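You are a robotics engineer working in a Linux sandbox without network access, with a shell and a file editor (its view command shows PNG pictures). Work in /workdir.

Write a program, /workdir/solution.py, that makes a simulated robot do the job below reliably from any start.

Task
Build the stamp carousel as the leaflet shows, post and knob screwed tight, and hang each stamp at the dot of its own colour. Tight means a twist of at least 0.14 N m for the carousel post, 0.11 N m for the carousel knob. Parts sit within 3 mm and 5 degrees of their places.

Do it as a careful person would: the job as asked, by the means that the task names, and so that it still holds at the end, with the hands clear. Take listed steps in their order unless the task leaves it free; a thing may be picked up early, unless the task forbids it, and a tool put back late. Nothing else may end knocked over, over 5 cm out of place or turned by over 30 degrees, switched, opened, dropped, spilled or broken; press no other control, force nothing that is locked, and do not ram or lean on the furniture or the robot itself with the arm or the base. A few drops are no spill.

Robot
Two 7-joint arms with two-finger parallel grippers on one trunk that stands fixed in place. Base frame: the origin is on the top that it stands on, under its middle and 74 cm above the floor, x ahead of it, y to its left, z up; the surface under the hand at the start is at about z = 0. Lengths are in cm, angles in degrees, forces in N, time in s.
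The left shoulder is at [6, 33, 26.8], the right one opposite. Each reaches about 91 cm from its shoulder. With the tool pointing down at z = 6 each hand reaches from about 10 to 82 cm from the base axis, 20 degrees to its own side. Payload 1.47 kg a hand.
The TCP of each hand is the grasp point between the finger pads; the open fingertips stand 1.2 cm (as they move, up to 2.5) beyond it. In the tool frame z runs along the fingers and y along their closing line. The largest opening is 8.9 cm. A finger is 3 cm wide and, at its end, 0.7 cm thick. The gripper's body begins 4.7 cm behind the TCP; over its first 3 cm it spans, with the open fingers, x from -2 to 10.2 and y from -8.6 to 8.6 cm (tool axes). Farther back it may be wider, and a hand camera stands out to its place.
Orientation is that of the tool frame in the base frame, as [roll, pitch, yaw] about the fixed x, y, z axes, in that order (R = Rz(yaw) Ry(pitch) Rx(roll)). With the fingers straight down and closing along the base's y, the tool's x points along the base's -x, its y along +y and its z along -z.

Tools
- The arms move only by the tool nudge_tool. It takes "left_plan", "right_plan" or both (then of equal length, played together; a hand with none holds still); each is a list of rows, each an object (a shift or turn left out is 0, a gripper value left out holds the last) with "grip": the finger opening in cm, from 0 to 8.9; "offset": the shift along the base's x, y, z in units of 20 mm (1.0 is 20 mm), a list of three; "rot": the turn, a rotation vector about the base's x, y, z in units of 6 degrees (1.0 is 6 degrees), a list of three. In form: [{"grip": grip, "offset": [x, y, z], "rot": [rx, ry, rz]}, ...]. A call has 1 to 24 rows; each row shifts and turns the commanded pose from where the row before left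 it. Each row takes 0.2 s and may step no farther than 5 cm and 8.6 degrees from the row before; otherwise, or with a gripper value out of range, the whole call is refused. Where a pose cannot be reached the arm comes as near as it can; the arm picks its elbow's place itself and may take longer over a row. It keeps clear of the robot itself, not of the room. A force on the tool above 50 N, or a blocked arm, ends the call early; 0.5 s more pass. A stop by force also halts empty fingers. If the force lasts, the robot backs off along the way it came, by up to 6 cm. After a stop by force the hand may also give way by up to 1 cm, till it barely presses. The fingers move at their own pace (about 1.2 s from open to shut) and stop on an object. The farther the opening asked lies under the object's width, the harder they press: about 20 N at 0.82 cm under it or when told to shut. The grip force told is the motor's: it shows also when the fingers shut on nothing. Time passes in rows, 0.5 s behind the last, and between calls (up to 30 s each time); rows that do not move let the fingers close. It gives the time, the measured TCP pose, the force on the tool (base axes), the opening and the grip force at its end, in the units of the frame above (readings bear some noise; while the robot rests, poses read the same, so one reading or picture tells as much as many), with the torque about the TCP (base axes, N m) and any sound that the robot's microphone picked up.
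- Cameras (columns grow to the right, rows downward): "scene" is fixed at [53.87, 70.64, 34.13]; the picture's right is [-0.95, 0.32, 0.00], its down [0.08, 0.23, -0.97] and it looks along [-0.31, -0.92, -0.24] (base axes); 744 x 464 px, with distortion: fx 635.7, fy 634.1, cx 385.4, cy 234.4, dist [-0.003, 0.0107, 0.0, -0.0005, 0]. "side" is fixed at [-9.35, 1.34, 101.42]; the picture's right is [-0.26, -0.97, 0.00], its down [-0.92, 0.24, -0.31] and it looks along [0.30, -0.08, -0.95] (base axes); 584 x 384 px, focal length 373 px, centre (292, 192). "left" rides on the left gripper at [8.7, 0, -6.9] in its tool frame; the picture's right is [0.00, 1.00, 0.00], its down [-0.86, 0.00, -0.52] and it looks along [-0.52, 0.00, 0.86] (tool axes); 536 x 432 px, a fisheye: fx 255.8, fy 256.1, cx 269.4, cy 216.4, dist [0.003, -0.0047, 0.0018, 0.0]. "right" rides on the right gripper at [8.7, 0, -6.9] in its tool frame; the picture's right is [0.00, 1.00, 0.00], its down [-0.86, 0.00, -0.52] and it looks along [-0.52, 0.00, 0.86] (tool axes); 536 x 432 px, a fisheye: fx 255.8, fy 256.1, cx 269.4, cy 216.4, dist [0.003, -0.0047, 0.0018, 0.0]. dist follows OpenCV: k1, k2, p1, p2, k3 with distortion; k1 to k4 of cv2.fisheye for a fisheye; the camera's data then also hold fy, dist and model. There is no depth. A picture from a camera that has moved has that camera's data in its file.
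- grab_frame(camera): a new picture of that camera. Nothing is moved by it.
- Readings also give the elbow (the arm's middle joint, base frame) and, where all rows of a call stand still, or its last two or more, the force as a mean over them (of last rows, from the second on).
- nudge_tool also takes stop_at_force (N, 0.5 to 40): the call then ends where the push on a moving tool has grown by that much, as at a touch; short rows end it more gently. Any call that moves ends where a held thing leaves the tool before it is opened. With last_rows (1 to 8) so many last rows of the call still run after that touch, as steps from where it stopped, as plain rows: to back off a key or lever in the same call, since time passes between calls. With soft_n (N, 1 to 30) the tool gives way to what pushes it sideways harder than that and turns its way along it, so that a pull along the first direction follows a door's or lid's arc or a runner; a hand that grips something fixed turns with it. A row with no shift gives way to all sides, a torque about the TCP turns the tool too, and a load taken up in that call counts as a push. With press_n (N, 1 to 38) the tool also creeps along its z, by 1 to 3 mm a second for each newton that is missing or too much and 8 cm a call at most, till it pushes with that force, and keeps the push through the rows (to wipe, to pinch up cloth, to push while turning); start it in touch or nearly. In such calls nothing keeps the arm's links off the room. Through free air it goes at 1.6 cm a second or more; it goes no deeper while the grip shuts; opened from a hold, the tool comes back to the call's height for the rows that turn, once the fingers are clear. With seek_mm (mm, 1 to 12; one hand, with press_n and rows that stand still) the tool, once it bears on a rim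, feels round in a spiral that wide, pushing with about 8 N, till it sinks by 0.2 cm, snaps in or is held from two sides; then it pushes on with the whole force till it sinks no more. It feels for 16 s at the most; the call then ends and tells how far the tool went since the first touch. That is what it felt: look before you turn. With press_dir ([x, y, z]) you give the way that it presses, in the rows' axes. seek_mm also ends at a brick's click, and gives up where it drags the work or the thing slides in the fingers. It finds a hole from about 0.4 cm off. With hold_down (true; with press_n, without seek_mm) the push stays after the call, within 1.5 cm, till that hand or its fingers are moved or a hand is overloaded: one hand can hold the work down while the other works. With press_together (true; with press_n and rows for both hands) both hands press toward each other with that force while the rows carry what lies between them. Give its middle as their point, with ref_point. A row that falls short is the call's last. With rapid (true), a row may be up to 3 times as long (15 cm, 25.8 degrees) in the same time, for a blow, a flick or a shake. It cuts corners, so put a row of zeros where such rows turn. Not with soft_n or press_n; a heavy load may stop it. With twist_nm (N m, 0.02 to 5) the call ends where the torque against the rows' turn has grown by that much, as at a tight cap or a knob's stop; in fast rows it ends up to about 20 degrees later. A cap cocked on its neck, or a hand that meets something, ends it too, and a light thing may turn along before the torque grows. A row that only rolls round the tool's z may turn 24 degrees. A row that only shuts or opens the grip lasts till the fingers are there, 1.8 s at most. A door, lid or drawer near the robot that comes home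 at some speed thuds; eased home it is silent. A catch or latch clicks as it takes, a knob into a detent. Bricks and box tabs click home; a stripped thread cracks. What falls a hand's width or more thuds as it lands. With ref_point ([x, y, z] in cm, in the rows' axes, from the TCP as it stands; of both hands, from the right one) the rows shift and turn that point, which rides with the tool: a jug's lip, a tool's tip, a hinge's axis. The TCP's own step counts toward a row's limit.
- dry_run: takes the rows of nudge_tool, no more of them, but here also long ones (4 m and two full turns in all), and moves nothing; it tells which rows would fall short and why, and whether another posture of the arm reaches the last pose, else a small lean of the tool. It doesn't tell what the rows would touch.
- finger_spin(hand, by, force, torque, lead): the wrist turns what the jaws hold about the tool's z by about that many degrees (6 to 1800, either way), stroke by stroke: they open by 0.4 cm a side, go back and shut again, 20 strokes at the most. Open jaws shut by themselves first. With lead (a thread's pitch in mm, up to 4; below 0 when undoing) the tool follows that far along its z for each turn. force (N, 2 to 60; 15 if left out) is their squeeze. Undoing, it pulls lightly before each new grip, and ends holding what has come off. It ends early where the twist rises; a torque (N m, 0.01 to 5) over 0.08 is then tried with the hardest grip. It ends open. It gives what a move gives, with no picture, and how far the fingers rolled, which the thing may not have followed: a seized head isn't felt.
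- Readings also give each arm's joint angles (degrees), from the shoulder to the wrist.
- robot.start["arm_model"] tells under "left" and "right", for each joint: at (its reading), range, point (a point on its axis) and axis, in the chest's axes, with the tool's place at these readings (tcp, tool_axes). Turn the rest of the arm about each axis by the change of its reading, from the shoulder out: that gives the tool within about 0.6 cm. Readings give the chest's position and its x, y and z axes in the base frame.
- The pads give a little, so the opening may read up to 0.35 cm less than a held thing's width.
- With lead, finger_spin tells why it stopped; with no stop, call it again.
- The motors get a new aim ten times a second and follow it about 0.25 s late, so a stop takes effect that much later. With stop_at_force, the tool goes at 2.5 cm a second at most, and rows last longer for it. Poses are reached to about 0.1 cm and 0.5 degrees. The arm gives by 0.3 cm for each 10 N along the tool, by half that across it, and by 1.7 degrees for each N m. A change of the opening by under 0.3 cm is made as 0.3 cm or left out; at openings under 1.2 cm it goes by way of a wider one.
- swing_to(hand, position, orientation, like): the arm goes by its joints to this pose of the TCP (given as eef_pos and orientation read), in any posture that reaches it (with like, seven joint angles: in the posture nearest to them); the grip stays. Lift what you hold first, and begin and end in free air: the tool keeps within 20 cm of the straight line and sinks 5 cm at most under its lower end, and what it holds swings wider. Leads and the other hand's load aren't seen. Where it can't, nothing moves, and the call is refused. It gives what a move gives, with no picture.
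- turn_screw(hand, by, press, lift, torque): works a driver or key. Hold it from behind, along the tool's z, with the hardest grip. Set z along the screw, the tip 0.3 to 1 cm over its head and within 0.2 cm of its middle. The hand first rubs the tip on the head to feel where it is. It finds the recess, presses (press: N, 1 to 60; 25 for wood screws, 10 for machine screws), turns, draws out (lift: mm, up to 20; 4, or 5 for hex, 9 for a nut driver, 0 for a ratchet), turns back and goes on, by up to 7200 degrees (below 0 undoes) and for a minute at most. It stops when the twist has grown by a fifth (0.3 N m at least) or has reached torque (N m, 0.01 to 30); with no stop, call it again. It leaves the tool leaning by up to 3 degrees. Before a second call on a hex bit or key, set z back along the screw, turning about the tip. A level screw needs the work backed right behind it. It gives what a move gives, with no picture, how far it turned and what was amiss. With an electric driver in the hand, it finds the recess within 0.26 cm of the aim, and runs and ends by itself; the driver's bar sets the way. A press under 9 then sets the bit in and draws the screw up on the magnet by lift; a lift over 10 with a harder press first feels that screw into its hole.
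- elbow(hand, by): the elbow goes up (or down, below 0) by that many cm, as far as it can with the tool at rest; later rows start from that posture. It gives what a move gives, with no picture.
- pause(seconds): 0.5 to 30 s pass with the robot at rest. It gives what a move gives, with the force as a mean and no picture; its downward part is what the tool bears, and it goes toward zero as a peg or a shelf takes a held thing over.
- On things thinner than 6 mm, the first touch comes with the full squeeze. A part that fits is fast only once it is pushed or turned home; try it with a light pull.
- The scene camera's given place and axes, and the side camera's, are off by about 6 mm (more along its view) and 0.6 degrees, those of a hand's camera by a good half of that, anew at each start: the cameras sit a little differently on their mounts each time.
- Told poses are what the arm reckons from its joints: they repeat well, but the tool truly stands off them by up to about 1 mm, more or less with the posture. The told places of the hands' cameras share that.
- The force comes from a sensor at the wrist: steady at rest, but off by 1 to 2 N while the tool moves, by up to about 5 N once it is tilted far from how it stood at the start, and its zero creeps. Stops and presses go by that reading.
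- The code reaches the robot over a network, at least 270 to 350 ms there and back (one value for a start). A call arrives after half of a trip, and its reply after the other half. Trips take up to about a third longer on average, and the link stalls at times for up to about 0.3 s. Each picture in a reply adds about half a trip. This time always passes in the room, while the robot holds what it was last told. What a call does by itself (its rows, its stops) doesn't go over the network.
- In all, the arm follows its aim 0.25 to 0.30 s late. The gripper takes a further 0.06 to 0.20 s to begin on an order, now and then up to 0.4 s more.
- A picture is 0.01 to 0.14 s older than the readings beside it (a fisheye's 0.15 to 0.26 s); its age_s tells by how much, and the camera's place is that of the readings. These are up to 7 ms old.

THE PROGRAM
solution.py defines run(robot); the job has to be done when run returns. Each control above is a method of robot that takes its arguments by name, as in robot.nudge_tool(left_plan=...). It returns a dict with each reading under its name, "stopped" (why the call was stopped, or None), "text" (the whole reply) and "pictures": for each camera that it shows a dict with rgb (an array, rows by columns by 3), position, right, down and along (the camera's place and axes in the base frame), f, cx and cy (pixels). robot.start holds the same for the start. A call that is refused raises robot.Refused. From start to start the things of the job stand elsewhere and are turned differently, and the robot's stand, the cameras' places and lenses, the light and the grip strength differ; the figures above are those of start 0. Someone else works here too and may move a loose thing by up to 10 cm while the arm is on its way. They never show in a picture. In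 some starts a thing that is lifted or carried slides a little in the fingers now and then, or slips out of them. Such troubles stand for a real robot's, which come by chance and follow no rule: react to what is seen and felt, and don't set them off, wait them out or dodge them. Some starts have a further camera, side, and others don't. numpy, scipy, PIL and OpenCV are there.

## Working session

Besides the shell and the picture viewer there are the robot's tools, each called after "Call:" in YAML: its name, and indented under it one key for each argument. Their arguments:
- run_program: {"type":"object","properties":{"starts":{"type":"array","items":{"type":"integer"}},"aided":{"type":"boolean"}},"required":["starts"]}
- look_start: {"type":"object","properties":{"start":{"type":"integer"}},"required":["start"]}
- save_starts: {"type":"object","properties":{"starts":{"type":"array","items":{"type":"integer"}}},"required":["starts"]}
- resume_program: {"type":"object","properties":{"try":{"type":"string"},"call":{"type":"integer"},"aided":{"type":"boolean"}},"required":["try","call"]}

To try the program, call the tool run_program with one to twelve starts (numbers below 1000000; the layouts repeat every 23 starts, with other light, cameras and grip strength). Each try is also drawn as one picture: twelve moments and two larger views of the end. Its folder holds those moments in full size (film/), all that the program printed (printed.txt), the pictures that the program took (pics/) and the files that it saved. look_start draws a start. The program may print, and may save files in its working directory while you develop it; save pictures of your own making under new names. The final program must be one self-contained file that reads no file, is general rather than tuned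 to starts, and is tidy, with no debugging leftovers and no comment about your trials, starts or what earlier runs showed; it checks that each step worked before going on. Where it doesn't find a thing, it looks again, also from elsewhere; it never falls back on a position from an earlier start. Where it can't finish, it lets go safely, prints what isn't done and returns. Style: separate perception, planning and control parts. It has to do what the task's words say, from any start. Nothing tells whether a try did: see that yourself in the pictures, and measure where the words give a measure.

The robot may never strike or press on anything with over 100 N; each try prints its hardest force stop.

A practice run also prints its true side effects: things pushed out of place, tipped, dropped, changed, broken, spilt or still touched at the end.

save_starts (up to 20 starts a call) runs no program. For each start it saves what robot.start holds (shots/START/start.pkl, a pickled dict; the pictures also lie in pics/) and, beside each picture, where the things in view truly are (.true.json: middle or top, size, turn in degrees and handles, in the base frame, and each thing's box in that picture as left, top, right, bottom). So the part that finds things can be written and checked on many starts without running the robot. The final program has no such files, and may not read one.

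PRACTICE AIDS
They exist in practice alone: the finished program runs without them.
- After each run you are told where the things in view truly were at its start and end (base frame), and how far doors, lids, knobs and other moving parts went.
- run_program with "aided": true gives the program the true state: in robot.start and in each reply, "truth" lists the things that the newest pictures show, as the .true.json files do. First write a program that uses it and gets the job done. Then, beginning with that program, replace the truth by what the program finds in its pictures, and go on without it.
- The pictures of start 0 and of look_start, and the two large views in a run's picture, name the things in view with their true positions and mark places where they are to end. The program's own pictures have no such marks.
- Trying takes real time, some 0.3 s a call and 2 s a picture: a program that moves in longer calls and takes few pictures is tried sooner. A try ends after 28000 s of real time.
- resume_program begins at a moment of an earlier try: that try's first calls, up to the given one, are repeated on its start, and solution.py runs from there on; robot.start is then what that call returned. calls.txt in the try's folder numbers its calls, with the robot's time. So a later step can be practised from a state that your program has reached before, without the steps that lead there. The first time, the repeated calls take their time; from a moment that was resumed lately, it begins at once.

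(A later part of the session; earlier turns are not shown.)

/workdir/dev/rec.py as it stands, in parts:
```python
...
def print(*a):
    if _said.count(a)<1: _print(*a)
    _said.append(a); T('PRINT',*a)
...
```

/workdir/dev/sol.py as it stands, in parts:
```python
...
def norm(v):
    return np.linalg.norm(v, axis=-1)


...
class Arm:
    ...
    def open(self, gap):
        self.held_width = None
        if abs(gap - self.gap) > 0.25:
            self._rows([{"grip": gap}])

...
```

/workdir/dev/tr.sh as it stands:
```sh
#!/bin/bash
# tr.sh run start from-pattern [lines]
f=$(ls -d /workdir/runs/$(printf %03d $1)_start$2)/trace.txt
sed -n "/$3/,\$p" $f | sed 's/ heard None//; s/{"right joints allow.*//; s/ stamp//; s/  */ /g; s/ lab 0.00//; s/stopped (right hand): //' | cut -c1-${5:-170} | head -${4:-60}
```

```bash
cd /workdir && dev/tr.sh 47 95 "put the knob" 70 200 | grep -v SPINTEXT; cat src/62_hand.py
```

```text
[562] ===== put the knob on cpu 86 clock 1496.0
[566] refit knob True d [-0.04 -0.05 -0. ] yaw 0.0 tilt 0.0 sup 0.88 paint 0.94
[566] take knob [ 21.17 -28.56 0. ] y0.0 t0.0 side -75 lean -45 w 3.0 exit 1
[574] inhand knob d [-0.32 0.03 0.33] [-0.01 -0.1 0.01] sup 0.62
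[574] refit small disc True d [-0. -0.11 0.03] yaw -0.1 tilt 0.4 sup 0.80 paint 0.99
[582] ~ nudge_tool stopped in row 6 (right hand): the force on the tool changed by as muc [34.49, -27.17, 22.36] [0.1, -1.2, 1.6] {}
[582] lower 0.95 xy [ 0.17 -0.09] F [ 0.1 -1.2 1.6]
[588] caught False [[0.2, -0.9, 0.8], [0.2, -1.0, 0.7]]
[591] ~ nudge_tool stopped in row 20 (right hand): the force on the tool changed by as mu [34.35, -26.87, 22.35] [0.0, -1.3, 1.3] {}
[591] lower 0.94 xy [0.03 0.21] F [ 0. -1.3 1.3]
[597] caught False [[0.3, -0.8, 0.5], [0.3, -0.9, 0.7]]
[600] ~ nudge_tool stopped in row 20 (right hand): the force on the tool changed by as mu [34.51, -27.31, 22.34] [0.1, -1.1, 1.3] {}
[600] lower 0.93 xy [ 0.19 -0.23] F [ 0.1 -1.1 1.3]
[606] caught False [[0.0, -0.7, 1.0], [0.0, -0.9, 0.8]]
[609] ~ nudge_tool stopped in row 20 (right hand): the force on the tool changed by as mu [34.25, -27.16, 22.37] [0.1, -1.2, 1.3] {}
[609] lower 0.96 xy [-0.07 -0.08] F [ 0.1 -1.2 1.3]
[615] caught False [[0.0, -0.7, 0.9], [0.1, -1.0, 0.7]]
[620] ~ nudge_tool stopped in row 20 (right hand): the force on the tool changed by as mu [34.69, -27.02, 22.37] [-0.2, -1.3, 1.4] {}
[620] lower 0.96 xy [0.37 0.06] F [-0.2 -1.3 1.4]
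[626] caught False [[0.0, -1.2, 0.5], [0.0, -0.8, 0.5]]
[631] ~ nudge_tool stopped in row 20 (right hand): the force on the tool changed by as mu [34.3, -26.65, 22.29] [-0.5, -0.9, 1.6] {}
[631] lower 0.88 xy [-0.02 0.43] F [-0.5 -0.9 1.6]
[637] caught False [[0.1, -1.0, 0.7], [-0.2, -0.9, 0.6]]
[643] ~ nudge_tool stopped in row 11 (right hand): the force on the tool changed by as mu [34.58, -27.65, 21.47] [0.1, -1.4, 1.4] {}
[643] lower 0.06 xy [ 0.25 -0.58] F [ 0.1 -1.4 1.4]
[649] caught False [[0.0, -1.3, 0.7], [0.8, -1.6, 0.7]]
[654] ~ nudge_tool stopped in row 8 (right hand): the force on the tool changed by as muc [34.2, -26.98, 22.37] [0.0, -1.1, 1.4] {}
[654] lower 0.96 xy [-0.12 0.1 ] F [ 0. -1.1 1.4]
[660] caught False [[0.0, -1.0, 0.6], [0.0, -1.0, 0.6]]
[664] ~ nudge_tool stopped in row 20 (right hand): the force on the tool changed by as mu [34.69, -27.32, 22.37] [-0.1, -1.2, 1.3] {}
[664] lower 0.96 xy [ 0.37 -0.24] F [-0.1 -1.2 1.3]
[670] caught False [[0.1, -0.8, 0.7], [-0.1, -0.7, 0.7]]
[673] ~ nudge_tool stopped in row 20 (right hand): the force on the tool changed by as mu [34.64, -26.88, 22.37] [0.1, -1.0, 1.0] {}
[673] lower 0.96 xy [0.32 0.2 ] F [ 0.1 -1. 1. ]
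[679] caught False [[0.1, -0.8, 0.7], [0.0, -0.6, 0.7]]
[684] ~ nudge_tool stopped in row 20 (right hand): the force on the tool changed by as mu [34.25, -27.43, 22.37] [0.1, -1.1, 1.2] {}
[684] lower 0.96 xy [-0.07 -0.35] F [ 0.1 -1.1 1.2]
[690] caught False [[0.2, -0.7, 0.3], [0.0, -0.7, 0.4]]
[695] ~ nudge_tool stopped in row 20 (right hand): the force on the tool changed by as mu [34.21, -26.35, 22.38] [0.2, -0.6, 0.9] {}
[695] lower 0.97 xy [-0.11 0.73] F [ 0.2 -0.6 0.9]
[701] caught False [[0.3, -0.5, 0.3], [0.3, -0.7, 0.2]]
[706] ~ nudge_tool stopped in row 14 (right hand): the force on the tool changed by as mu [34.6, -27.85, 21.37] [0.0, -0.8, 1.2] {}
[706] lower -0.04 xy [ 0.28 -0.77] F [ 0. -0.8 1.2]
[712] caught False [[0.3, -0.5, 0.2], [0.5, -0.9, 0.5]]
[713] PRINT Trying to put the knob on: the knob does not go down to its seat.
[718] inhand knob d [0.01 0.01 0.01] [-0.01 -0.42 0.01] sup 0.62
[718] refit small disc True d [ 0. 0.01 -0. ] yaw 0.1 tilt 0.3 sup 0.79 paint 0.99
[723] ~ nudge_tool stopped in row 6 (right hand): the force on the tool changed by as muc [34.39, -27.06, 22.4] [0.4, -0.8, 0.9] {}
[723] lower 0.96 xy [ 0.05 -0.01] F [ 0.4 -0.8 0.9]
[729] caught False [[0.1, -0.6, 0.6], [0.1, -0.5, 0.6]]
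[732] ~ nudge_tool stopped in row 20 (right hand): the force on the tool changed by as mu [34.31, -26.79, 22.38] [0.2, -0.8, 1.2] {}
[732] lower 0.94 xy [-0.03 0.26] F [ 0.2 -0.8 1.2]
[738] caught False [[0.3, -0.4, 0.4], [0.2, -0.2, 0.4]]
[741] ~ nudge_tool stopped in row 20 (right hand): the force on the tool changed by as mu [34.43, -27.32, 22.41] [0.1, -0.4, 1.0] {}
[741] lower 0.97 xy [ 0.09 -0.27] F [ 0.1 -0.4 1. ]
[747] caught False [[0.3, -0.4, 0.4], [0.2, -0.3, 0.5]]
[750] ~ nudge_tool stopped in row 20 (right hand): the force on the tool changed by as mu [34.15, -27.14, 22.4] [0.2, -0.6, 1.1] {}
[750] lower 0.96 xy [-0.19 -0.09] F [ 0.2 -0.6 1.1]
[756] caught False [[0.3, -0.3, 0.8], [0.3, -0.4, 0.5]]
[761] ~ nudge_tool stopped in row 20 (right hand): the force on the tool changed by as mu [34.6, -27.09, 22.39] [0.4, -0.6, 1.2] {}
[761] lower 0.95 xy [ 0.26 -0.04] F [ 0.4 -0.6 1.2]
[767] caught False [[0.2, -0.3, 0.7], [0.4, -0.3, 0.5]]
[773] ~ nudge_tool stopped in row 4 (right hand): the force on the tool changed by as muc [34.15, -26.58, 22.11] [0.2, -1.2, 0.7] {}
[773] lower 0.67 xy [-0.19 0.47] F [ 0.2 -1.2 0.7]
[779] caught True [[3.5, -1.1, -1.2], [-1.5, -3.3, -1.1]]
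[779] release knob off [-0.16 0.48 0.69] F [-1. -2.9 0.3]
[780] ===== screw the knob tight cpu 89 clock 1846.5
[784] refit small disc True d [-0.01 0.11 -0.08] yaw 0.3 tilt 0.7 sup 0.73 paint 1.01
[791] ~ finger_spin [33.73, -24.89, 21.75] [0.3, -0.2, 0.5] {'fingers rolled': 140.0, 'strokes': 2}
class NoWay(Trouble):
    """The arm has no free way to do what is asked."""


class Missing(Trouble):
    """Something is not where it was last seen."""


class Hopeless(Trouble):
    """Trying again at once would not help."""


class Hand:
    """An arm with its camera and what it holds, moving among the things on the bench."""
    BERTH = 2.2  # that the robot keeps between its two arms

    def __init__(self, arm, other, bench):
        self.arm, self.other, self.bench = arm, other, bench
        self.mount, self.rng = Mount(), np.random.default_rng(0)
        self._load, self.way_out = None, []

    @property
    def load(self):
        """What the fingers hold, in the tool's frame."""
        return self._load if self.arm.held_width else None

    def obstacles(self, ignoring=()):
        cameras, other = fixed_cameras(self.arm.robot.start["pictures"]), self.other.spheres() + (0, 0, 0, self.BERTH)
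        return Obstacles(self.bench, np.vstack([fixtures(), cameras, other]), ignoring)

    def planner(self, gap=None, ignoring=(), loaded=False, ease=0.0):
        tool = hand_spheres(gap or self.arm.gap)
        if loaded and self.load:
            tool = np.vstack([tool, np.pad(self.load.hull, ((0, 0), (0, 1)), constant_values=0.4)])
        return Planner(self.arm.chain, self.obstacles(ignoring), tool, self.rng, ease, self.arm.shunned)

    def withdraw(self):
        """Back out of close quarters."""
        while self.way_out:
            self.arm.move(self.way_out.pop(), step=1.0)

    def go(self, choices):
        """Swing to the first of the choices that there is a way to, and return its tag. For a grasp, open first."""
        self.withdraw()
        failed, refused = [], []
        for _, posture, tag in choices:
            if len(failed) > 5:
                break
            if sum(joint_distance(posture, other) < 40 for other in failed) < 2:
                gap = tag.opening if isinstance(tag, Grasp) else None
                way = self.planner(gap, loaded=True).way(self.arm.joints, posture)
                if way and gap:
                    self.arm.open(gap)
                if way and all(self.arm.swing(stop) for stop in way):
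                    return tag
                failed.append(posture)
                refused += [self.arm.chain.pose(posture)] if way else []
        self.arm.shunned += refused
        raise NoWay("the arm has no free way there")

    def park(self):
        """Go high up on this hand's own side of the table."""
        def choices_at(x, y):
            options = [(0.0, [Pose(np.array([x + ahead, y, 38.0]), tool_rotation(side))], None)
                       for ahead in (0, 6) for side in (180, 225, 135, 270)]
            return self.planner(loaded=True).choices(options, self.arm.joints)[:2]

        self.withdraw()
        wall = self.bench.room.walls[0].point[1]
        places = {"left": [(6, 68), (30, 50), (32, 34)], "right": [(30, wall + 15), (30, wall + 27), (30, wall + 39)]}
        self.go(choice for place in places[self.arm.side] for choice in choices_at(*place))

    def look(self):
        """Take a picture; what the hand holds is measured in it."""
        self.arm.rest()
        body = np.vstack([fixtures(), self.other.spheres(), self.arm.spheres(hand=False)])
        picture = Picture(self.arm.frame(), self.arm.pose, self.arm.gap, self.mount, body)
        if self.load:
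            self._load = fit_in_hand(self.load, picture)
            picture.load = [self.load.at(picture.tool @ self.load.pose)]
        return picture

    def view(self, point, distance, sides, lean=5.0):
        """Look at a point from one of the sides."""
        self.withdraw()
        self.go(self.planner(loaded=True).choices(view_options(point, distance, sides, lean), self.arm.joints, 2))
        return self.look()

    def peek(self):
        """If there is room, take a picture from a little aside, where the hand hides other things, and come back."""
        here = self.arm.aim
        sides = heading(here.yaw + np.array([90, -90, 135, -135, 180, 45, -45]))
        there, room = self.planner(loaded=True, ease=0.4).roomiest(
            here, [here.shifted(5.5 * side + 3.0 * UP) for side in sides], self.arm.joints)
        if room < 0:
            return []
        self.arm.move(there)
        picture = self.look()
        self.arm.move(here)
        return [picture]

    def close_on(self, thing, grasp):
        """Go in from above and shut the fingers on the thing."""
        above, grip = grasp.approach(thing)
        self.way_out = [above]
        self.arm.move(above.toward(grip, 0.25))
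        if self.arm.move(grip, step=0.5, touch=6.0):
            raise Missing(f"the fingers met something on their way to the {thing.shape.name}")
        if abs(self.arm.shut() - grasp.width) > 0.45:
            self.arm.open(grasp.opening)
            raise Missing(f"the fingers did not find the {thing.shape.name}")

    def take(self, thing, grasp):
        """Grip a thing and bring it clear; if it is stuck, leave it."""
        self.close_on(thing, grasp)
        grip, back = self.arm.aim, self.arm.aim.toward(self.way_out[0], 0.5)
        self.bench.forget(thing.shape)
        self._load, self.arm.held_width = thing.at(grasp.pose.inverse()), self.arm.gap
        for shift in grasp.exit:
            self.way_out = [back.shifted(shift)]
            if self.arm.move(grip.shifted(shift), 1.0, 9.0) and self.arm.move(grip.shifted(shift), 0.3, 9.0):
                self.arm.move(grip, 0.3, 6.0)
                self.release(self.held())
                raise Missing(f"the {thing.shape.name} is stuck")
        self.way_out = []

    def bring(self, pose, step=1.5, touch=None):
        """Move the held part straight to the pose; with touch, tell whether it met something."""
        return self.arm.move(pose @ self.load.pose.inverse(), step, touch)

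    def held(self):
        return self.load.at(self.arm.pose @ self.load.pose)

    def lower(self, height, step):
        """Let the held part down to that height, and tell whether it met something on the way."""
        drop = (self.arm.aim @ self.load.pose).pos[2] - height
        return drop > 0 and self.arm.move(self.arm.aim.shifted(-drop * UP), step, 4.0)

    def is_caught(self):
        """Rock the held part just clear of what it rests on, and feel whether it is held from both sides."""
        middle, pushes = self.arm.aim.shifted(0.05 * UP), []
        side = unit(middle.rot[:, 1] * (1, 1, 0))
        self.arm.move(middle)
        for shift in (0.18, -0.18):
            self.arm.move(middle.shifted(shift * side))
            self.arm.rest()
            pushes.append(self.arm.force @ side)
        self.arm.move(middle)
        return pushes[1] - pushes[0] > 1.5

    def release(self, thing, mounted=False):
        """Let go of the held part, which now rests as the given thing."""
        grasp = Grasp(thing.pose.inverse() @ self.arm.aim, self.arm.gap)
        ways_out = [replace(grasp, slant=slant).approach(thing)[0] for slant in (1.0, 0.4, 0.0)]
        planner = self.planner(grasp.opening, [thing.shape], ease=0.7)
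        self.way_out = [planner.roomiest(self.arm.aim, ways_out, self.arm.joints)[0]]
        self.bench.put(thing, mounted)
        self.arm.open(grasp.opening)
```

```bash
cd /workdir && for d in runs/04[0-7]_* runs/03[6-9]_*; do f=$d/trace.txt; [ -f $f ] || continue; echo -n "$(basename $d): "; sed -n '/put the knob on cpu/,/screw the knob/p' $f | awk '/take knob/{t=$0; sub(/.*side/,"side",t)} /inhand knob/{i=$0; sub(/.*knob/,"",i)} /caught/{n++} /release knob/{r=$0; sub(/.*off/,"off",r); sub(/F.*/,"",r)} END{print t, "|", i, "| probes", n, r}' | sed 's/  */ /g'; done; sed -n '/^def fit_in_hand/,/^def /p' src/24_fit.py src/28_find.py src/30_bench.py
```

```text
040_start56:  | | probes 
041_start56:  | | probes 
042_start63: side -105 lean 20 w 3.0 exit 1 | d [-0.04 0.03 0.11] [-0.01 -0.36 -0. ] sup 0.79 | probes 1 off [-0.03 -0.01 0.46] 
042_start64: side -15 lean 0 w 3.0 exit 1 | d [ 0. -0.02 -0.03] [ 0. -0.45 0. ] sup 0.70 | probes 1 off [ 0.12 -0.02 0.64] 
042_start65: side 120 lean 0 w 3.0 exit 1 | d [0. 0.04 0.01] [-0.02 -0.09 -0. ] sup 0.78 | probes 1 off [-0.04 0.02 0.72] 
042_start66: side -30 lean -40 w 3.0 exit 1 | d [0.05 0.03 0.06] [0. 3.21 0. ] sup 0.65 | probes 1 off [ 0.08 -0.05 0.65] 
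042_start67: side 105 lean 0 w 3.0 exit 1 | d [ 0. 0.03 -0.07] [-0.01 -0.37 0. ] sup 0.84 | probes 1 off [0.03 0.05 0.73] 
042_start68: side 30 lean 0 w 3.0 exit 1 | d [ 0. 0.01 -0.01] [ 0.01 -0.02 -0. ] sup 0.73 | probes 1 off [-0.02 0. 0.75] 
042_start69: side -105 lean 0 w 3.0 exit 1 | d [ 0. 0.03 -0.01] [-0.01 -0.03 0. ] sup 0.81 | probes 1 off [-0.09 -0.01 0.64] 
042_start70: side 15 lean 0 w 3.0 exit 1 | d [-0. 0.03 -0.02] [-0.02 -0.23 -0. ] sup 0.81 | probes 1 off [0.04 0.04 0.77] 
042_start71: side -75 lean 0 w 3.0 exit 1 | d [0. 0.02 0.13] [ 0.02 -0.18 -0. ] sup 0.83 | probes 1 off [ 0.02 -0.01 0.65] 
042_start72: side 113 lean -45 w 3.0 exit 1 | d [0.04 0.02 0.04] [ 0.01 -1.75 -0.01] sup 0.59 | probes 2 off [ 0.06 -0.22 0.73] 
043_start73: side -120 lean 0 w 3.0 exit 1 | d [0. 0.01 0.01] [-0.01 -0.27 -0. ] sup 0.84 | probes 1 off [-0. 0.04 0.67] 
043_start74: side 90 lean -20 w 3.0 exit 1 | d [-0.01 0.01 -0.03] [-0.03 0.71 0.01] sup 0.72 | probes 1 off [-0.05 0.01 0.68] 
043_start75: side -45 lean 0 w 3.0 exit 1 | d [0. 0.04 0.12] [-0. -0.26 -0. ] sup 0.83 | probes 1 off [ 0.04 -0.04 0.7 ] 
043_start76: side 75 lean -40 w 3.0 exit 1 | d [0. 0.02 0. ] [0. 2.71 0.02] sup 0.63 | probes 1 off [0. 0.07 0.69] 
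043_start77: side -30 lean 0 w 3.0 exit 1 | d [0. 0.03 0.01] [-0.01 -0.27 0. ] sup 0.79 | probes 1 off [ 0.01 -0.04 0.67] 
043_start78: side -45 lean 40 w 3.0 exit 1 | d [ 0.09 -0.01 -0.1 ] [ 0. -0.79 0.01] sup 0.45 | probes 1 off [ 0.01 -0.08 0.83] 
043_start79: side 120 lean 0 w 3.0 exit 1 | d [-0. 0.03 -0. ] [ 0.01 -0.09 0. ] sup 0.82 | probes 1 off [ 0.03 -0.06 0.7 ] 
043_start80: side 90 lean -20 w 3.0 exit 1 | d [-0.01 0.03 -0.02] [-0.02 0.84 0.01] sup 0.67 | probes 1 off [-0.03 -0.01 0.73] 
043_start81: side 60 lean -20 w 3.0 exit 1 | d [-0.02 0.02 -0.04] [-0.03 0.49 0.01] sup 0.61 | probes 1 off [0.01 0.02 0.72] 
043_start82: side -90 lean 40 w 3.0 exit 1 | d [-0.05 0.03 0.06] [-0.01 -0.44 -0.01] sup 0.88 | probes 1 off [0.02 0.02 0.64] 
047_start103: side -105 lean 20 w 3.0 exit 1 | d [-0.02 0.03 0.07] [-0.01 -0.3 -0. ] sup 0.91 | probes 1 off [0.06 0.04 0.5 ] 
047_start111: side 60 lean 0 w 3.0 exit 1 | d [0. 0.09 0.04] [-0.03 -0.38 -0. ] sup 0.76 | probes 1 off [-0.06 0.05 0.63] 
047_start112: side -30 lean -40 w 3.0 exit 1 | d [0.01 0.01 0.02] [ 0.03 1.68 -0.03] sup 0.53 | probes 1 off [-0.01 0.06 0.65] 
047_start89: side -30 lean -40 w 3.0 exit 1 | d [-0.05 0.03 -0.06] [-0.02 2.83 0.03] sup 0.60 | probes 3 off [ 0.05 -0.14 0.73] 
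047_start93: side 105 lean 0 w 3.0 exit 1 | d [-0. 0.03 0.03] [-0.02 -0.29 0.01] sup 0.77 | probes 1 off [-0.06 0.05 0.73] 
047_start94: side -15 lean 0 w 3.0 exit 1 | d [-0. 0.01 -0.05] [-0.01 -0.15 -0. ] sup 0.83 | probes 1 off [ 0.01 -0.01 0.69] 
047_start95: side -75 lean -45 w 3.0 exit 1 | d [0.01 0.01 0.01] [-0.01 -0.42 0.01] sup 0.62 | probes 19 off [-0.16 0.48 0.69] 
047_start96: side -105 lean 0 w 3.0 exit 1 | d [-0. 0.03 -0.04] [-0.02 -0.37 0. ] sup 0.67 | probes 1 off [ 0.02 -0.05 0.72] 
047_start97: side -90 lean 20 w 3.0 exit 1 | d [-0.03 0.03 0.1 ] [-0.01 -0.12 -0. ] sup 0.96 | probes 1 off [0.01 0.02 0.69] 
047_start99: side 90 lean -40 w 3.0 exit 1 | d [-0.03 0.04 -0.03] [-0.05 2.27 0.03] sup 0.56 | probes 1 off [-0.02 -0. 0.8 ] 
036_start38:  | | probes 
036_start41: side -15 lean 0 w 3.0 exit 1 | d [-0. 0.02 -0.06] [-0. -0.03 -0. ] sup 0.73 | probes 1 off [ 0.07 -0.01 0.69] 
036_start45: side 120 lean 0 w 3.0 exit 1 | d [0. 0.02 0.01] [-0. -0.32 0. ] sup 0.86 | probes 1 off [-0.02 -0.01 0.61] 
036_start46: side -90 lean 0 w 3.0 exit 1 | d [-0. 0.01 0.02] [ 0. -0.25 0. ] sup 0.83 | probes 1 off [-0.04 -0.01 0.65] 
036_start47: side -90 lean 0 w 3.0 exit 1 | d [0. 0.02 0.03] [-0.01 -0.48 0.01] sup 0.77 | probes 1 off [ 0.04 -0.07 0.72] 
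036_start48: side -135 lean 0 w 3.0 exit 1 | d [-0. 0.04 -0.03] [-0.02 -0.28 -0. ] sup 0.79 | probes 1 off [ 0. -0.11 0.66] 
036_start49: side 113 lean -45 w 3.0 exit 1 | d [-0.27 0. 0.36] [ 0.03 -0.02 -0.02] sup 0.70 | probes 6 off [-0.08 -0.42 0.68] 
036_start50: side 165 lean 0 w 3.0 exit 1 | d [0. 0.05 0.11] [-0.01 -0.25 -0.01] sup 0.80 | probes 1 off [-0.03 -0.07 0.69] 
036_start51: side -105 lean 20 w 3.0 exit 1 | d [-0.07 0.03 0.19] [-0.01 -0. -0. ] sup 0.94 | probes 1 off [ 0.07 -0.01 0.54] 
036_start52: side -45 lean 0 w 3.0 exit 1 | d [0. 0.03 0.06] [ 0. -0.34 0.01] sup 0.79 | probes 1 off [0.02 0.05 0.66] 
037_start38:  | | probes 
038_start38:  | | probes 
039_start53: side 90 lean -40 w 3.0 exit 1 | d [-0. 0.02 -0. ] [-0.05 3.9 0.02] sup 0.65 | probes 3 off [-0.11 0.17 0.67] 
039_start54: side 105 lean 0 w 3.0 exit 1 | d [0. 0.04 0.03] [-0.02 -0.24 -0. ] sup 0.84 | probes 1 off [-0.05 0.07 0.71] 
039_start55: side -45 lean 40 w 3.0 exit 1 | d [-1.04 -0. 0.57] [0. 1.7 0. ] sup 0.87 | probes 6 off [-0.38 0.18 -0.4 ] 
039_start56: side 120 lean 0 w 3.0 exit 1 | d [0. 0.02 0.01] [-0.01 -0.25 0. ] sup 0.85 | probes 1 off [-0.03 0. 0.63] 
039_start57: side 90 lean -20 w 3.0 exit 1 | d [-0.01 0.01 -0.03] [ 0. 0.7 -0. ] sup 0.72 | probes 1 off [-0.03 0.01 0.74] 
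039_start58: side -15 lean 0 w 3.0 exit 1 | d [0. 0.05 0.02] [-0.03 -0.24 -0. ] sup 0.78 | probes 1 off [-0.01 -0.09 0.65] 
039_start59: side -90 lean 40 w 3.0 exit 1 | d [-0.05 0.03 0.07] [-0. -1.54 0. ] sup 0.71 | probes 1 off [-0.03 -0.03 0.59] 
039_start60: side 150 lean 20 w 3.0 exit 1 | d [-0. 0.04 0.01] [-0.01 -0.23 -0.01] sup 0.90 | probes 1 off [-0.01 -0.01 0.66] 
039_start61: side -15 lean -20 w 3.0 exit 1 | d [-0.02 0.04 -0.06] [-0.03 0.34 0.01] sup 0.55 | probes 1 off [0.11 0.02 0.75] 
039_start62: side -30 lean -20 w 3.0 exit 1 | d [-0. 0.05 -0.01] [-0.03 0.22 0.01] sup 0.65 | probes 1 off [0.07 0. 0.66] 
def fit_in_hand(load, picture):
    """Fit a held thing, given in the tool's frame.

    One picture says little about depth, so the thing is taken to sit as it was gripped, but for a
    small slide along its axis, unless the picture plainly shows it elsewhere between the pads.
    """
    shape, thing, closing = load.shape, load.at(picture.tool @ load.pose), picture.tool.rot[:, 1]
    if is_held_endwise(load):
        return load
    axis = unit(thing.pose.axis - (thing.pose.axis @ closing) * closing)
    frame = Pose(picture.tool((0, 0, PAD_DEPTH)), np.column_stack([np.cross(closing, axis), closing, axis]))
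    swing, spin = min(3.0, 14.0 / max(shape.handle.height, shape.radius)), 12 if shape.period else 0
    snug, wide = (0.3 * (shape in DISC_OF.values()), 0.06, 0.4, 0.5, swing, spin), (0.9, 0.06, 1.2, 0.5, 9, spin)
    down, sags = unit(closing[2] * closing - UP), np.arange(0, min(shape.height - shape.handle.height + 0.8, 3.5), 0.6)
    near, *lower = (fit(thing.at(thing.pose.shifted(sag * down)), [picture], snug, frame) for sag in sags)
    sunk = max(near, *lower, key=lambda other: other.support)
    far = max(sunk, *(fit(other, [picture], wide, frame) for other in (thing, sunk)),
              key=lambda other: other.support + 0.12 * (other is sunk))
    slid = near.support < min(far.support - 0.15, 0.7) and norm(far.hull - near.hull).max() > 0.45
    best = far if slid else near
    return best.at(picture.tool.inverse() @ best.pose) if best.support > SEEN else replace(load, support=best.support)


def find(shape, evidence, known, rests):
```

```bash
cd /workdir && cat runs/047_start89/printed.txt; dev/tr.sh 47 89 "hang the black" 30 200; echo; dev/tr.sh 47 99 "hang the yellow" 26 200
```

```text
Trying to hang the white stamp: the white stamp hangs off its place.
Trying to hang the black stamp: the black stamp met something on its way in.
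Trying to hang the black stamp: the arm has no free way there.
Trying to hang the black stamp: the part slipped out of the fingers.
Trying to hang the red stamp: the part slipped out of the fingers.
Trying to hang the red stamp: the arm has no free way there.
Trying to hang the yellow stamp: the arm has no free way there.
The carousel is built and all stamps hang.
[270] ===== hang the black cpu 56 clock 650.7
[273] refit black True d [-0.07 -0.12 0. ] yaw 0.3 tilt 0.0 sup 0.72 paint 1.08 lab 0.32
[273] take black [ 27.96 -10.22 0. ] y134.5 t0.0 side -90 lean -20 w 2.2 exit 1
[280] inhand black d [-0.02 0.06 -0.07] [-2.66 0.47 -7.01] sup 0.66
[280] refit large disc True d [0.13 0.06 0.06] yaw -0.1 tilt 0.2 sup 0.64 paint 1.05
[282] ~ nudge_tool stopped in row 9 (right hand): the force on the tool changed by as muc [27.26, -30.3, 12.16] [0.1, 0.4, -0.6] {}
[283] ~ nudge_tool stopped in row 1 (right hand): the force on the tool changed by as muc [27.26, -30.31, 12.13] [-1.0, 0.3, -0.3] {}
[283] PRINT Trying to hang the black: the black stamp met something on its way in.
[290] inhand black d [-0.01 0.03 -0.02] [-0.02 0.04 -0.18] sup 0.69
[292] ~ nudge_tool stopped in row 18 (right hand): the force on the tool changed by as mu [33.9, -8.58, 7.93] [0.2, -0.2, 0.1] {}
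[292] release black off [0.03 0.06 0.13] F [ 0.2 -0.2 0.1]
[293] PRINT Trying to hang the black: the arm has no free way there.
[297] refit black True d [ 0.02 -0.02 0. ] yaw -0.8 tilt 0.0 sup 0.76 paint 1.08 lab 0.32
[297] take black [34.02 -8.77 0. ] y-135.8 t0.0 side -90 lean -20 w 2.2 exit 1
[301] ~ nudge_tool stopped in row 8 (right hand): the held thing left the tool; the comma [33.9, -8.64, 15.77] [0.2, -0.2, -0.2] {}
[301] PRINT Trying to hang the black: the part slipped out of the fingers.
[329] stock: missing [] lying ['black'] changed [('black stamp', '[ 34.18 -12.98 0.95] y-24.7 t88.0')] leaflet 56.2
[333] refit black True d [-0.25 -0. -0. ] yaw 0.0 tilt 88.0 sup 0.85 paint 1.05 lab 2.78
[333] take black [ 33.93 -12.98 0.95] y-24.6 t88.0 side 0 lean 45 w 2.2 exit 1
[340] inhand black d [ 0.01 0.05 -0.31] [-0.31 -0.41 0.43] sup 0.87
[342] ~ nudge_tool stopped in row 20 (right hand): the force on the tool changed by as mu [39.26, -7.49, 6.07] [1.3, -0.3, -0.4] {}
[342] release black off [0. 0. 0.14] F [ 1.3 -0.3 -0.4]
[343] PRINT Trying to hang the black: the arm has no free way there.
[347] refit black True d [-0.07 -0.1 0. ] yaw 1.1 tilt 0.0 sup 0.75 paint 1.08 lab 2.78
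[347] take black [37.93 -8.85 0. ] y-133.9 t0.0 side 90 lean -20 w 2.2 exit 1
[355] inhand black d [-0.02 0.03 -0.05] [0.02 0.62 0.28] sup 0.68
[355] refit large disc True d [-0.01 0.02 0.01] yaw -0.1 tilt 0.3 sup 0.67 paint 1.06
[358] release black off [ 0. -0.01 -0.03] F [-0.4 0.3 1.3]
[362] refit large disc True d [ 0.03 -0.02 0.02] yaw -0.1 tilt 0.5 sup 0.70 paint 1.06
[362] mounted black True rel [-0.02 0. 0.01] [ 0.12 -0.24 -0.18] sup 0.72 paint 1.08

[348] ===== hang the yellow cpu 62 clock 792.9
[351] refit yellow True d [-0.03 -0.05 0. ] yaw -0.0 tilt 0.0 sup 0.65 paint 1.05 lab 1.01
[351] take yellow [10.81 0.5 0. ] y172.3 t0.0 side 180 lean 0 w 2.2 exit 1
[358] inhand yellow d [ 0. 0.06 -0.08] [-0.27 -0.17 0.18] sup 0.67
[360] ~ nudge_tool stopped in row 21 (right hand): the force on the tool changed by as mu [18.02, 4.95, 7.56] [-0.1, 0.1, 0.8] {}
[360] release yellow off [ 0.02 -0.12 0.09] F [-0.1 0.1 0.8]
[361] PRINT Trying to hang the yellow: the arm has no free way there.
[365] refit yellow True d [ 0.06 -0.09 0. ] yaw -1.6 tilt 0.0 sup 0.63 paint 1.08 lab 1.01
[365] take yellow [18.06 4.91 0. ] y178.4 t0.0 side -150 lean 20 w 2.2 exit 1
[373] inhand yellow d [ 0.47 0.02 -0.45] [ 0.67 -1.7 -1.5 ] sup 0.69
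[373] refit large disc True d [ 0.17 -0.05 -0.05] yaw -0.1 tilt 0.1 sup 0.69 paint 1.05
[376] ~ nudge_tool stopped in row 5 (right hand): the force on the tool changed by as muc [27.49, -30.46, 11.05] [0.1, -0.4, 1.1] {}
[377] ~ nudge_tool stopped in row 4 (right hand): the force on the tool changed by as muc [27.54, -30.49, 11.04] [-0.3, -0.3, 0.9] {}
[377] PRINT Trying to hang the yellow: the yellow stamp does not go down into its fork.
[384] inhand yellow d [ 0.03 0.03 -0.07] [ 0.19 -0.15 -0.44] sup 0.66
[386] ~ nudge_tool stopped in row 12 (right hand): the force on the tool changed by as mu [38.22, -5.41, 7.97] [0.0, -0.1, 0.6] {}
[386] release yellow off [0.08 0.04 0.75] F [ 0. -0.1 0.6]
[391] refit yellow True d [ 0.03 -0.04 0. ] yaw -1.5 tilt 0.0 sup 0.70 paint 1.08 lab 1.01
[391] take yellow [38.03 -5.04 0. ] y-91.5 t0.0 side -135 lean 20 w 2.2 exit 1
[399] inhand yellow d [ 0.1 0.02 -0.28] [ 0.34 -0.56 -0.98] sup 0.51
[399] refit large disc True d [-0.03 0.01 0. ] yaw 1.6 tilt 0.4 sup 0.68 paint 1.05
[402] ~ nudge_tool stopped in row 4 (right hand): the force on the tool changed by as muc [27.71, -30.17, 11.63] [-0.7, -0.6, 0.3] {}
[403] ~ nudge_tool stopped in row 4 (right hand): the force on the tool changed by as muc [27.71, -30.18, 11.57] [-0.3, -0.7, 0.2] {}
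[403] PRINT Trying to hang the yellow: the yellow stamp does not go down into its fork.
[410] inhand yellow d [ 0.01 0.01 -0.02] [-0.03 -0.23 0.18] sup 0.50
[410] refit large disc True d [ 0.03 0.02 -0.01] yaw 0.0 tilt 0.3 sup 0.69 paint 1.03
```

```bash
cd /workdir && grep -n "inhand" dev/rec.py | head; cat > dev/t_up.py <<'EOF'
import glob,re,sys,numpy as np
rows=[]
for f in sorted(glob.glob('/workdir/runs/04[237]_*/trace.txt')+glob.glob('/workdir/runs/03[69]_*/trace.txt')):
    L=open(f).read().splitlines()
    for i,l in enumerate(L):
        m=re.search(r'take (\w+) stamp .* t([\d.]+) side (-?\d+) lean (-?\d+) w ([\d.]+)',l)
        if not m or float(m[2])>10: continue
        nxt=[]
        for k in L[i+1:i+14]:
            if ' take ' in k or '=====' in k: break
            nxt.append(k)
        ih=[k for k in nxt if 'inhand' in k]
        if not ih: continue
        d=np.array(re.search(r'd \[([^\]]*)\]',ih[0])[1].split(),float); sup=float(re.search(r'sup ([\d.]+)',ih[0])[1])
        lean=np.radians(float(m[4]))
        rel=[k for k in nxt if 'release' in k]
        off=np.array(re.search(r'off \[([^\]]*)\]',rel[0])[1].split(),float) if rel else None
        mt=[k for k in nxt if 'mounted' in k]
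        pr=[k.split(':')[-1] for k in nxt if 'PRINT' in k]
        rows.append((f.split('/')[-2],m[1],m[3],m[4],d,sup,off,mt[-1].split('rel')[1][:50] if mt else '',pr))
D=np.array([r[4] for r in rows]); print(len(D)); print(np.percentile(D,[1,5,25,50,75,95,99],axis=0).round(2))
for r in rows:
    if np.linalg.norm(r[4])>0.25: print(*r)
EOF
python3 dev/t_up.py | sed 's/  */ /g' | cut -c1-220
```

```text
57:        T('inhand',self.load.shape.name,'d',d(g)-g,rotvec(d.rot),'sup %.2f'%self.load.support); _note('hand',pic.load[0])
664
[[-0.09 -0.03 -0.22]
 [-0.06 -0.02 -0.15]
 [ 0. 0. -0.09]
 [ 0. 0.02 -0.05]
 [ 0. 0.03 0. ]
 [ 0.02 0.05 0.07]
 [ 0.09 0.06 0.11]]
036_start45 pink 165 40 [ 0.17 0.02 -0.21] 0.67 [0.11 0.02 0.17] [0.2 0.02 0. ] [ 0.45 -0.4 -2.89] sup 0.71 pai []
039_start58 white 165 20 [ 0.1 -0.02 -0.27] 0.39 [0.02 0.05 0.04] [ 0.11 -0.03 0.01] [ 0.01 0.67 -1.8 ] sup 0.68 []
042_start67 white -150 0 [0. 0.07 0.26] 0.56 [0.07 0. 0.22] [-0.06 -0.05 0.01] [ 0.4 -0.61 1.34] sup 0.61 []
047_start103 purple -165 40 [ 0.25 0.02 -0.3 ] 0.69 [ 0.06 -0.02 0.23] [ 0.01 -0.01 0. ] [-0.46 0.2 2.64] sup 0.77 []
047_start94 teal 0 0 [ 0. -0. -0.26] 0.6 [ 0. -0.03 0.04] [-0.03 -0.08 0. ] [ 0.62 0.63 -2.28] sup 0.55 []
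047_start99 yellow -150 20 [ 0.47 0.02 -0.45] 0.69 [0.08 0.04 0.75] [' the yellow stamp does not go down into its fork.']
047_start99 yellow -135 20 [ 0.1 0.02 -0.28] 0.51 [0.06 0.05 0.11] [-0.05 0.03 -0. ] [-0.75 0.51 0.25] sup 0.60 [' the yellow stamp does not go down into its fork.']
047_start99 pink -165 20 [ 0.43 0.02 -0.42] 0.78 [-0. -0.05 0.66] [' the arm has no free way there.']
```

```bash
cd /workdir && cat dev/pv.py; ls dev/*.py | tr '\n' ' '; cat dev/rec.py | head -70
```

```text
import sys; sys.path.insert(0,'/workdir/dev')
import pickle,glob,os,time
from cam import hs,vs,truth,start
from sol import *
np.set_printoptions(precision=2,suppress=True,linewidth=200)
class Fake:
    def __init__(s,start): s.start=start
def folder(n,s=None): return sorted(glob.glob(f'/workdir/runs/{n:03d}_start{"*" if s is None else s}'))[0]
def load(d,mount=None,first=True,only=None):
    "pictures of a run; each has .call"
    L=pickle.load(open(d+'/log.pkl','rb')); S=L['start']; mount=mount or Mount()
    r,l=Arm(Fake(S),'right'),Arm(Fake(S),'left'); mast=np.vstack([beads(*c,2.0) for c in MAST_CAPSULES])
    files=[f for f in sorted(glob.glob(d+'/pics/*_right.png'),key=lambda f:int(os.path.basename(f).split('_')[0])) if int(os.path.basename(f).split('_')[0])>0]
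    out=[]; k=0
    def add(data,i):
        p=Picture(data,r.pose,r.gap,mount,np.vstack([mast,l.spheres(),r.spheres(False)])); p.call=i; out.append(p)
    if first and 'right' in S.get('pictures',{}): add(S['pictures']['right'],0)
    for i,(name,kw,c) in enumerate(L['calls'],1):
        if 'right_eef_pos' in c: r.reading=l.reading=c
        if 'right' in c.get('pictures',{}):
            if only is None or only(i): add(dict(c['pictures']['right'],rgb=cv2.imread(files[k])[...,::-1]),i)
            k+=1
    return out,L
def bgr(pic,gain=170): return np.clip(pic.rgb[...,::-1]*gain,0,255).astype(np.uint8)
def draw(pic,things,others=(),zoom=4,size=None,at=None,gain=170,text=None):
    im=bgr(pic,gain)
    tr=[Trace(t,pic,[o for o in list(things)+list(others) if o is not t],3) for t in things]
    px=np.vstack([t.pixels for t in tr]+[np.zeros((0,2))])
    if size is None: c=pic.size/2; size=pic.size
    else: c=pic.project(np.array(at,float)) if at is not None else (px.min(0)+px.max(0))/2 if len(px) else pic.size/2
    size=np.broadcast_to(size,2); o=np.round(c-size/2)
    M=np.array([[zoom,0,-o[0]*zoom],[0,zoom,-o[1]*zoom]],float)
    im=cv2.warpAffine(im,M,tuple(int(a*zoom) for a in size),flags=cv2.INTER_CUBIC)
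    for t in tr:
        if not len(t.points): continue
        off,w=t.edges(.8)
        for p,k in zip(t.pixels,w): cv2.circle(im,tuple(int(v) for v in (p-o)*zoom*8),9 if zoom>2 else 5,(0,255,0) if k>.4 else (0,0,255),-1,cv2.LINE_AA,3)
    if text is not None: cv2.putText(im,str(text),(4,16),0,.55,(0,255,255),2)
    return im
def sheet(ims,n,name='a'): cv2.imwrite(f'/workdir/v/{name}.png',vs([hs(ims[i:i+n]) for i in range(0,len(ims),n)]))
def true_things(s):
    out={}
    for n,t in truth(s).items():
        x,y,_=t['centre']; z=t['foot_top_z'][0]; c=n.split()[0]
        if 'stamp' in n: out[c]=Thing(next(x for x in DISC_OF if x.name.startswith(c)),Pose.upright(x,y,z,t['yaw']-90))
        else:
            sh={'carousel':FOOT,'spacer':SPACER,'large':LARGE_DISC,'small':SMALL_DISC}[c]; out[sh.name]=Thing(sh,Pose.upright(x,y,z,t['yaw']))
    return out
SETS=[(19,s) for s in (0,1,2,3,4,5,6,7,8,9,11)]+[(18,15),(18,18)]
def calibrated(n,s):
    m=Mount(); a,b,c=pickle.load(open('/workdir/dev/cal.pkl','rb'))[s]; m.error=Pose(a,b); P,L=load(folder(n,s),m)
    return P,{k:Thing(t.shape,Pose(*c[k])) for k,t in true_things(s).items()}
BY={s.name:s for s in KIT}
def state_at(L,call):
    "things known at a call (from notes)"
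    things={}; mounted=set(); mount=Mount(); st=None
    for n in L['notes']:
        if n[0]>call: break
        if n[1]=='state':
            st=n[3]; things={BY[k]:Thing(BY[k],Pose(p,r),0,l) for k,(p,r,l) in st['bench']['things'].items()}; mount.error=Pose(*st['mount']); mounted={BY[k] for k in st['bench']['mounted']}
        elif n[1] in('refit','mounted','stock'): things[BY[n[2]]]=Thing(BY[n[2]],Pose(n[3],n[4]))
    return things,mounted,mount,st
def run_pics(n,s=None,calls=None):
    d=folder(n,s); L=pickle.load(open(d+'/log.pkl','rb')); mount=state_at(L,10**9)[2]
    P,L=load(d,mount,False,(lambda i:i in calls) if calls else None)
    for p in P:
        p.load=[Thing(BY[n[2]],Pose(n[3],n[4])) for n in L['notes'] if n[0]==p.call and n[1]=='hand']
    return P,L
def restore(L,call):
    "a Builder (no robot) as it was after that call"
    things,mounted,mount,st=state_at(L,call); b=Builder(Fake(L['start'])); B=b.bench; s=st['bench']
    B.things,B.mounted,B.calibrated=things,mounted,True
    B.room=Room(tuple(Line(*w) for w in s['walls']),Line(*s['leaflet']))
    if s['clutter']: B.clutter=Clutter.__new__(Clutter); vars(B.clutter).update(s['clutter'])
    b.hand=b.right; b.hand.mount.error=mount.error; b.stale=False
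    c=next(c for _,_,c in L['calls'][call-1::-1] if 'right_eef_pos' in c); b.arm.reading=b.left.arm.reading=c; b.arm.aim=b.arm.pose
    return b
def log(n,s=None): return pickle.load(open(folder(n,s)+'/log.pkl','rb'))
dev/am.py dev/build.py dev/cal1.py dev/cam.py dev/carve.py dev/ctl.py dev/e.py dev/ed.py dev/exp1.py dev/feas.py dev/judge.py dev/kin.py dev/kin0.py dev/lint.py dev/map.py dev/mont.py dev/ovl.py dev/pv.py dev/rec.py dev/resume.py dev/sheet.py dev/sheet2.py dev/sol.py dev/solution_044.py dev/t.py dev/t1.py dev/t2.py dev/t_72.py dev/t_astray.py dev/t_cal.py dev/t_col.py dev/t_d.py dev/t_end.py dev/t_false.py dev/t_find.py dev/t_foot.py dev/t_hand.py dev/t_hang.py dev/t_hist.py dev/t_ih.py dev/t_inhand.py dev/t_k.py dev/t_keep.py dev/t_lie.py dev/t_lying.py dev/t_m.py dev/t_mean.py dev/t_off.py dev/t_p2.py dev/t_park.py dev/t_pics.py dev/t_plan.py dev/t_rad.py dev/t_ref.py dev/t_spin.py dev/t_stops.py dev/t_str.py dev/t_sw.py dev/t_sw2.py dev/t_up.py dev/t_wall.py dev/t_why.py dev/t_why2.py dev/t_wr.py dev/t_x.py dev/t_yaw.py dev/x_keep.py import sys, pickle, time, traceback, io
_LOG=open('trace.txt','w',buffering=1)
def T(*a): _LOG.write('[%d] '%len(REC.calls)+' '.join(str(x) for x in a)+'\n')
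_print=print
_said=[]
def print(*a):
    if _said.count(a)<1: _print(*a)
    _said.append(a); T('PRINT',*a)
np.set_printoptions(precision=2,suppress=True,linewidth=200)
LIMIT=1500
class Recorder:
    def __init__(s, robot):
        s._r=robot; s.start=robot.start; s.Refused=robot.Refused; s.calls=[]; s.notes=[]
    def __getattr__(s,name):
        f=getattr(s._r,name)
        def call(**kw):
            if len(s.calls)>LIMIT: raise RuntimeError('call budget')
            try: r=f(**kw)
            except s.Refused as e:
                s.calls.append((name,kw,{'refused':str(e)})); T('REFUSED',name,str(e)[:120]); raise
            c={k:v for k,v in r.items() if k not in('pictures','text')}; c['pictures']={k:{a:b for a,b in v.items() if a!='rgb'} for k,v in r.get('pictures',{}).items()}
            s.calls.append((name,kw,c))
            if name=='swing_to' and not r.get('stopped') and np.abs(np.array(r[kw['hand']+'_joint angles'])-kw['like']).max()>15: T('DEVIATED',np.round(kw['like']),r[kw['hand']+'_joint angles'])
            if name=='finger_spin' and not r.get('stopped') and r['fingers rolled']<870: T('SPINTEXT',r['text'][-260:].replace('\n',' / '))
            if r.get('stopped') or r.get('heard') or name=='finger_spin' or 'seek_mm' in kw:
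                T('  ~',name,'seek' if 'seek_mm' in kw else '',(r.get('stopped') or '')[:70],'heard',r.get('heard'),r.get('right_eef_pos'),r.get('right_contact_force'),{k:v for k,v in c.items() if not k.startswith(('left_','right_','chest','pictures','stopped','truth','heard','right joints','clock'))})
            return r
        return call
    def save(s): pickle.dump(dict(start=s.start,calls=s.calls,notes=s.notes),open('log.pkl','wb'))
def _spy(cls,name,after=None,before=None):
    f=getattr(cls,name)
    def g(self,*a,**k):
        pre=before(self,*a,**k) if before else None
        r=f(self,*a,**k)
        if after: after(self,r,pre,*a,**k)
        return r
    setattr(cls,name,g)
def _P(p): return '%s y%.1f t%.1f'%(p.pos,p.yaw,p.tilt)
def _note(kind,t): REC.notes.append((len(REC.calls),kind,t.shape.name,t.pose.pos,t.pose.rot))
def _refit(self,r,pre,shape,pics,*a):
    t=self.things[shape]
    if len(pics)<3 or not r: T('refit',shape.name,r,'d',t.pose.pos-pre.pose.pos,'yaw %.1f tilt %.1f sup %.2f paint %.2f lab %.2f'%(wrap(t.pose.yaw-pre.pose.yaw),t.pose.tilt,t.support,paint_match(t,pics,self.others(shape)),t.label)); _note('refit',t)
def _mounted(self,r,pre,shape,pics,*a):
    if shape not in self.things: return
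    t=self.things[shape]; d=self.seat(shape).inverse()@t.pose
    T('mounted',shape.name,r,'rel',d(shape.height/2*UP)-shape.height/2*UP,rotvec(d.rot),'sup %.2f paint %.2f'%(t.support,paint_match(t,pics,self.others(shape)))); _note('mounted',t)
_was=lambda self,shape,*a: self.things.get(shape)
_spy(Bench,'refit',_refit,_was); _spy(Bench,'refit_mounted',_mounted,_was)
def _car(self,r,pre,pics,disc=None):
    d=disc or next((d for d in (SMALL_DISC,LARGE_DISC) if d in self.mounted),None)
    if d: _refit(self,r,pre[d],d,pics)
_spy(Bench,'refit_carousel',_car,lambda self,*a: dict(self.things))
_spy(Bench,'take_stock',lambda self,r,pre,*a: (T('stock: missing',[s.name for s in KIT if s not in self.things],'lying',[t.shape.name for t in self.others() if not t.stands],'changed',[(t.shape.name,_P(t.pose)) for t in self.others() if pre and (t.shape not in pre or pose_distance(t.pose,pre[t.shape].pose)>.5)],'leaflet %.1f'%self.room.leaflet.point[0]),[_note('stock',t) for t in self.others()]),lambda self,*a: dict(self.things))
def _looked(self,pic,pre):
    if self.load:
        d=self.load.pose@pre.pose.inverse(); g=np.array([0,0,PAD_DEPTH])
        T('inhand',self.load.shape.name,'d',d(g)-g,rotvec(d.rot),'sup %.2f'%self.load.support); _note('hand',pic.load[0])
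_spy(Hand,'look',_looked,lambda self: self.load)
_spy(Hand,'take',None,lambda self,t,g: T('take',t.shape.name,_P(t.pose),'side %.0f lean %.0f w %.1f exit %d'%(g.pose.yaw,np.degrees(np.arctan2(g.pose.rot[2,0],-g.pose.rot[2,2])),g.width,len(g.exit))))
_spy(Hand,'release',None,lambda self,t,mounted=False: T('release',t.shape.name,'off',self.held().pose.pos-t.pose.pos,'F',self.arm.force))
_spy(Hand,'lower',lambda self,r,pre,h,st: r and T('lower %.2f'%(self.held().pose.pos[2]-SEAT[self.load.shape]),'xy',(self.held().pose.pos-self.bench.seat(self.load.shape).pos)[:2],'F',self.arm.force))
_spy(Hand,'is_caught',lambda self,r,pre: T('caught',r,[c['right_contact_force'] for n,k,c in REC.calls[-5:] if n=='pause']))
_spy(Builder,'work_with',None,lambda self,h: h is not self.hand and T('work with',h.arm.side))
def _state(b): return dict(bench=b.bench,mount=b.hand.mount,load=b.hand.load,way_out=b.hand.way_out,tight=b.tight,stale=b.stale,aim=b.arm.aim,held=b.arm.held_width)
def _attempt(self,what,*a):
    T('=====',what,'cpu %.0f clock %s'%(time.process_time(),self.arm.reading.get('clock')))
    st=_state(self); st['bench']=dict(vars(self.bench)); st['mount']=self.right.mount.error
    for k in('mount','aim'): st[k]=(st[k].pos,st[k].rot)
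    b=st['bench']; st['bench']=dict(things={s.name:(t.pose.pos,t.pose.rot,t.label) for s,t in b['things'].items()},mounted=[s.name for s in b['mounted']],walls=[(w.point,w.facing) for w in b['room'].walls],leaflet=(b['room'].leaflet.point,b['room'].leaflet.facing),clutter=b['clutter'] and vars(b['clutter']))
    st['load']=st['load'] and (st['load'].shape.name,st['load'].pose.pos,st['load'].pose.rot); st['way_out']=[(p.pos,p.rot) for p in st['way_out']]; st['tight']=[s.name for s in st['tight']]
```

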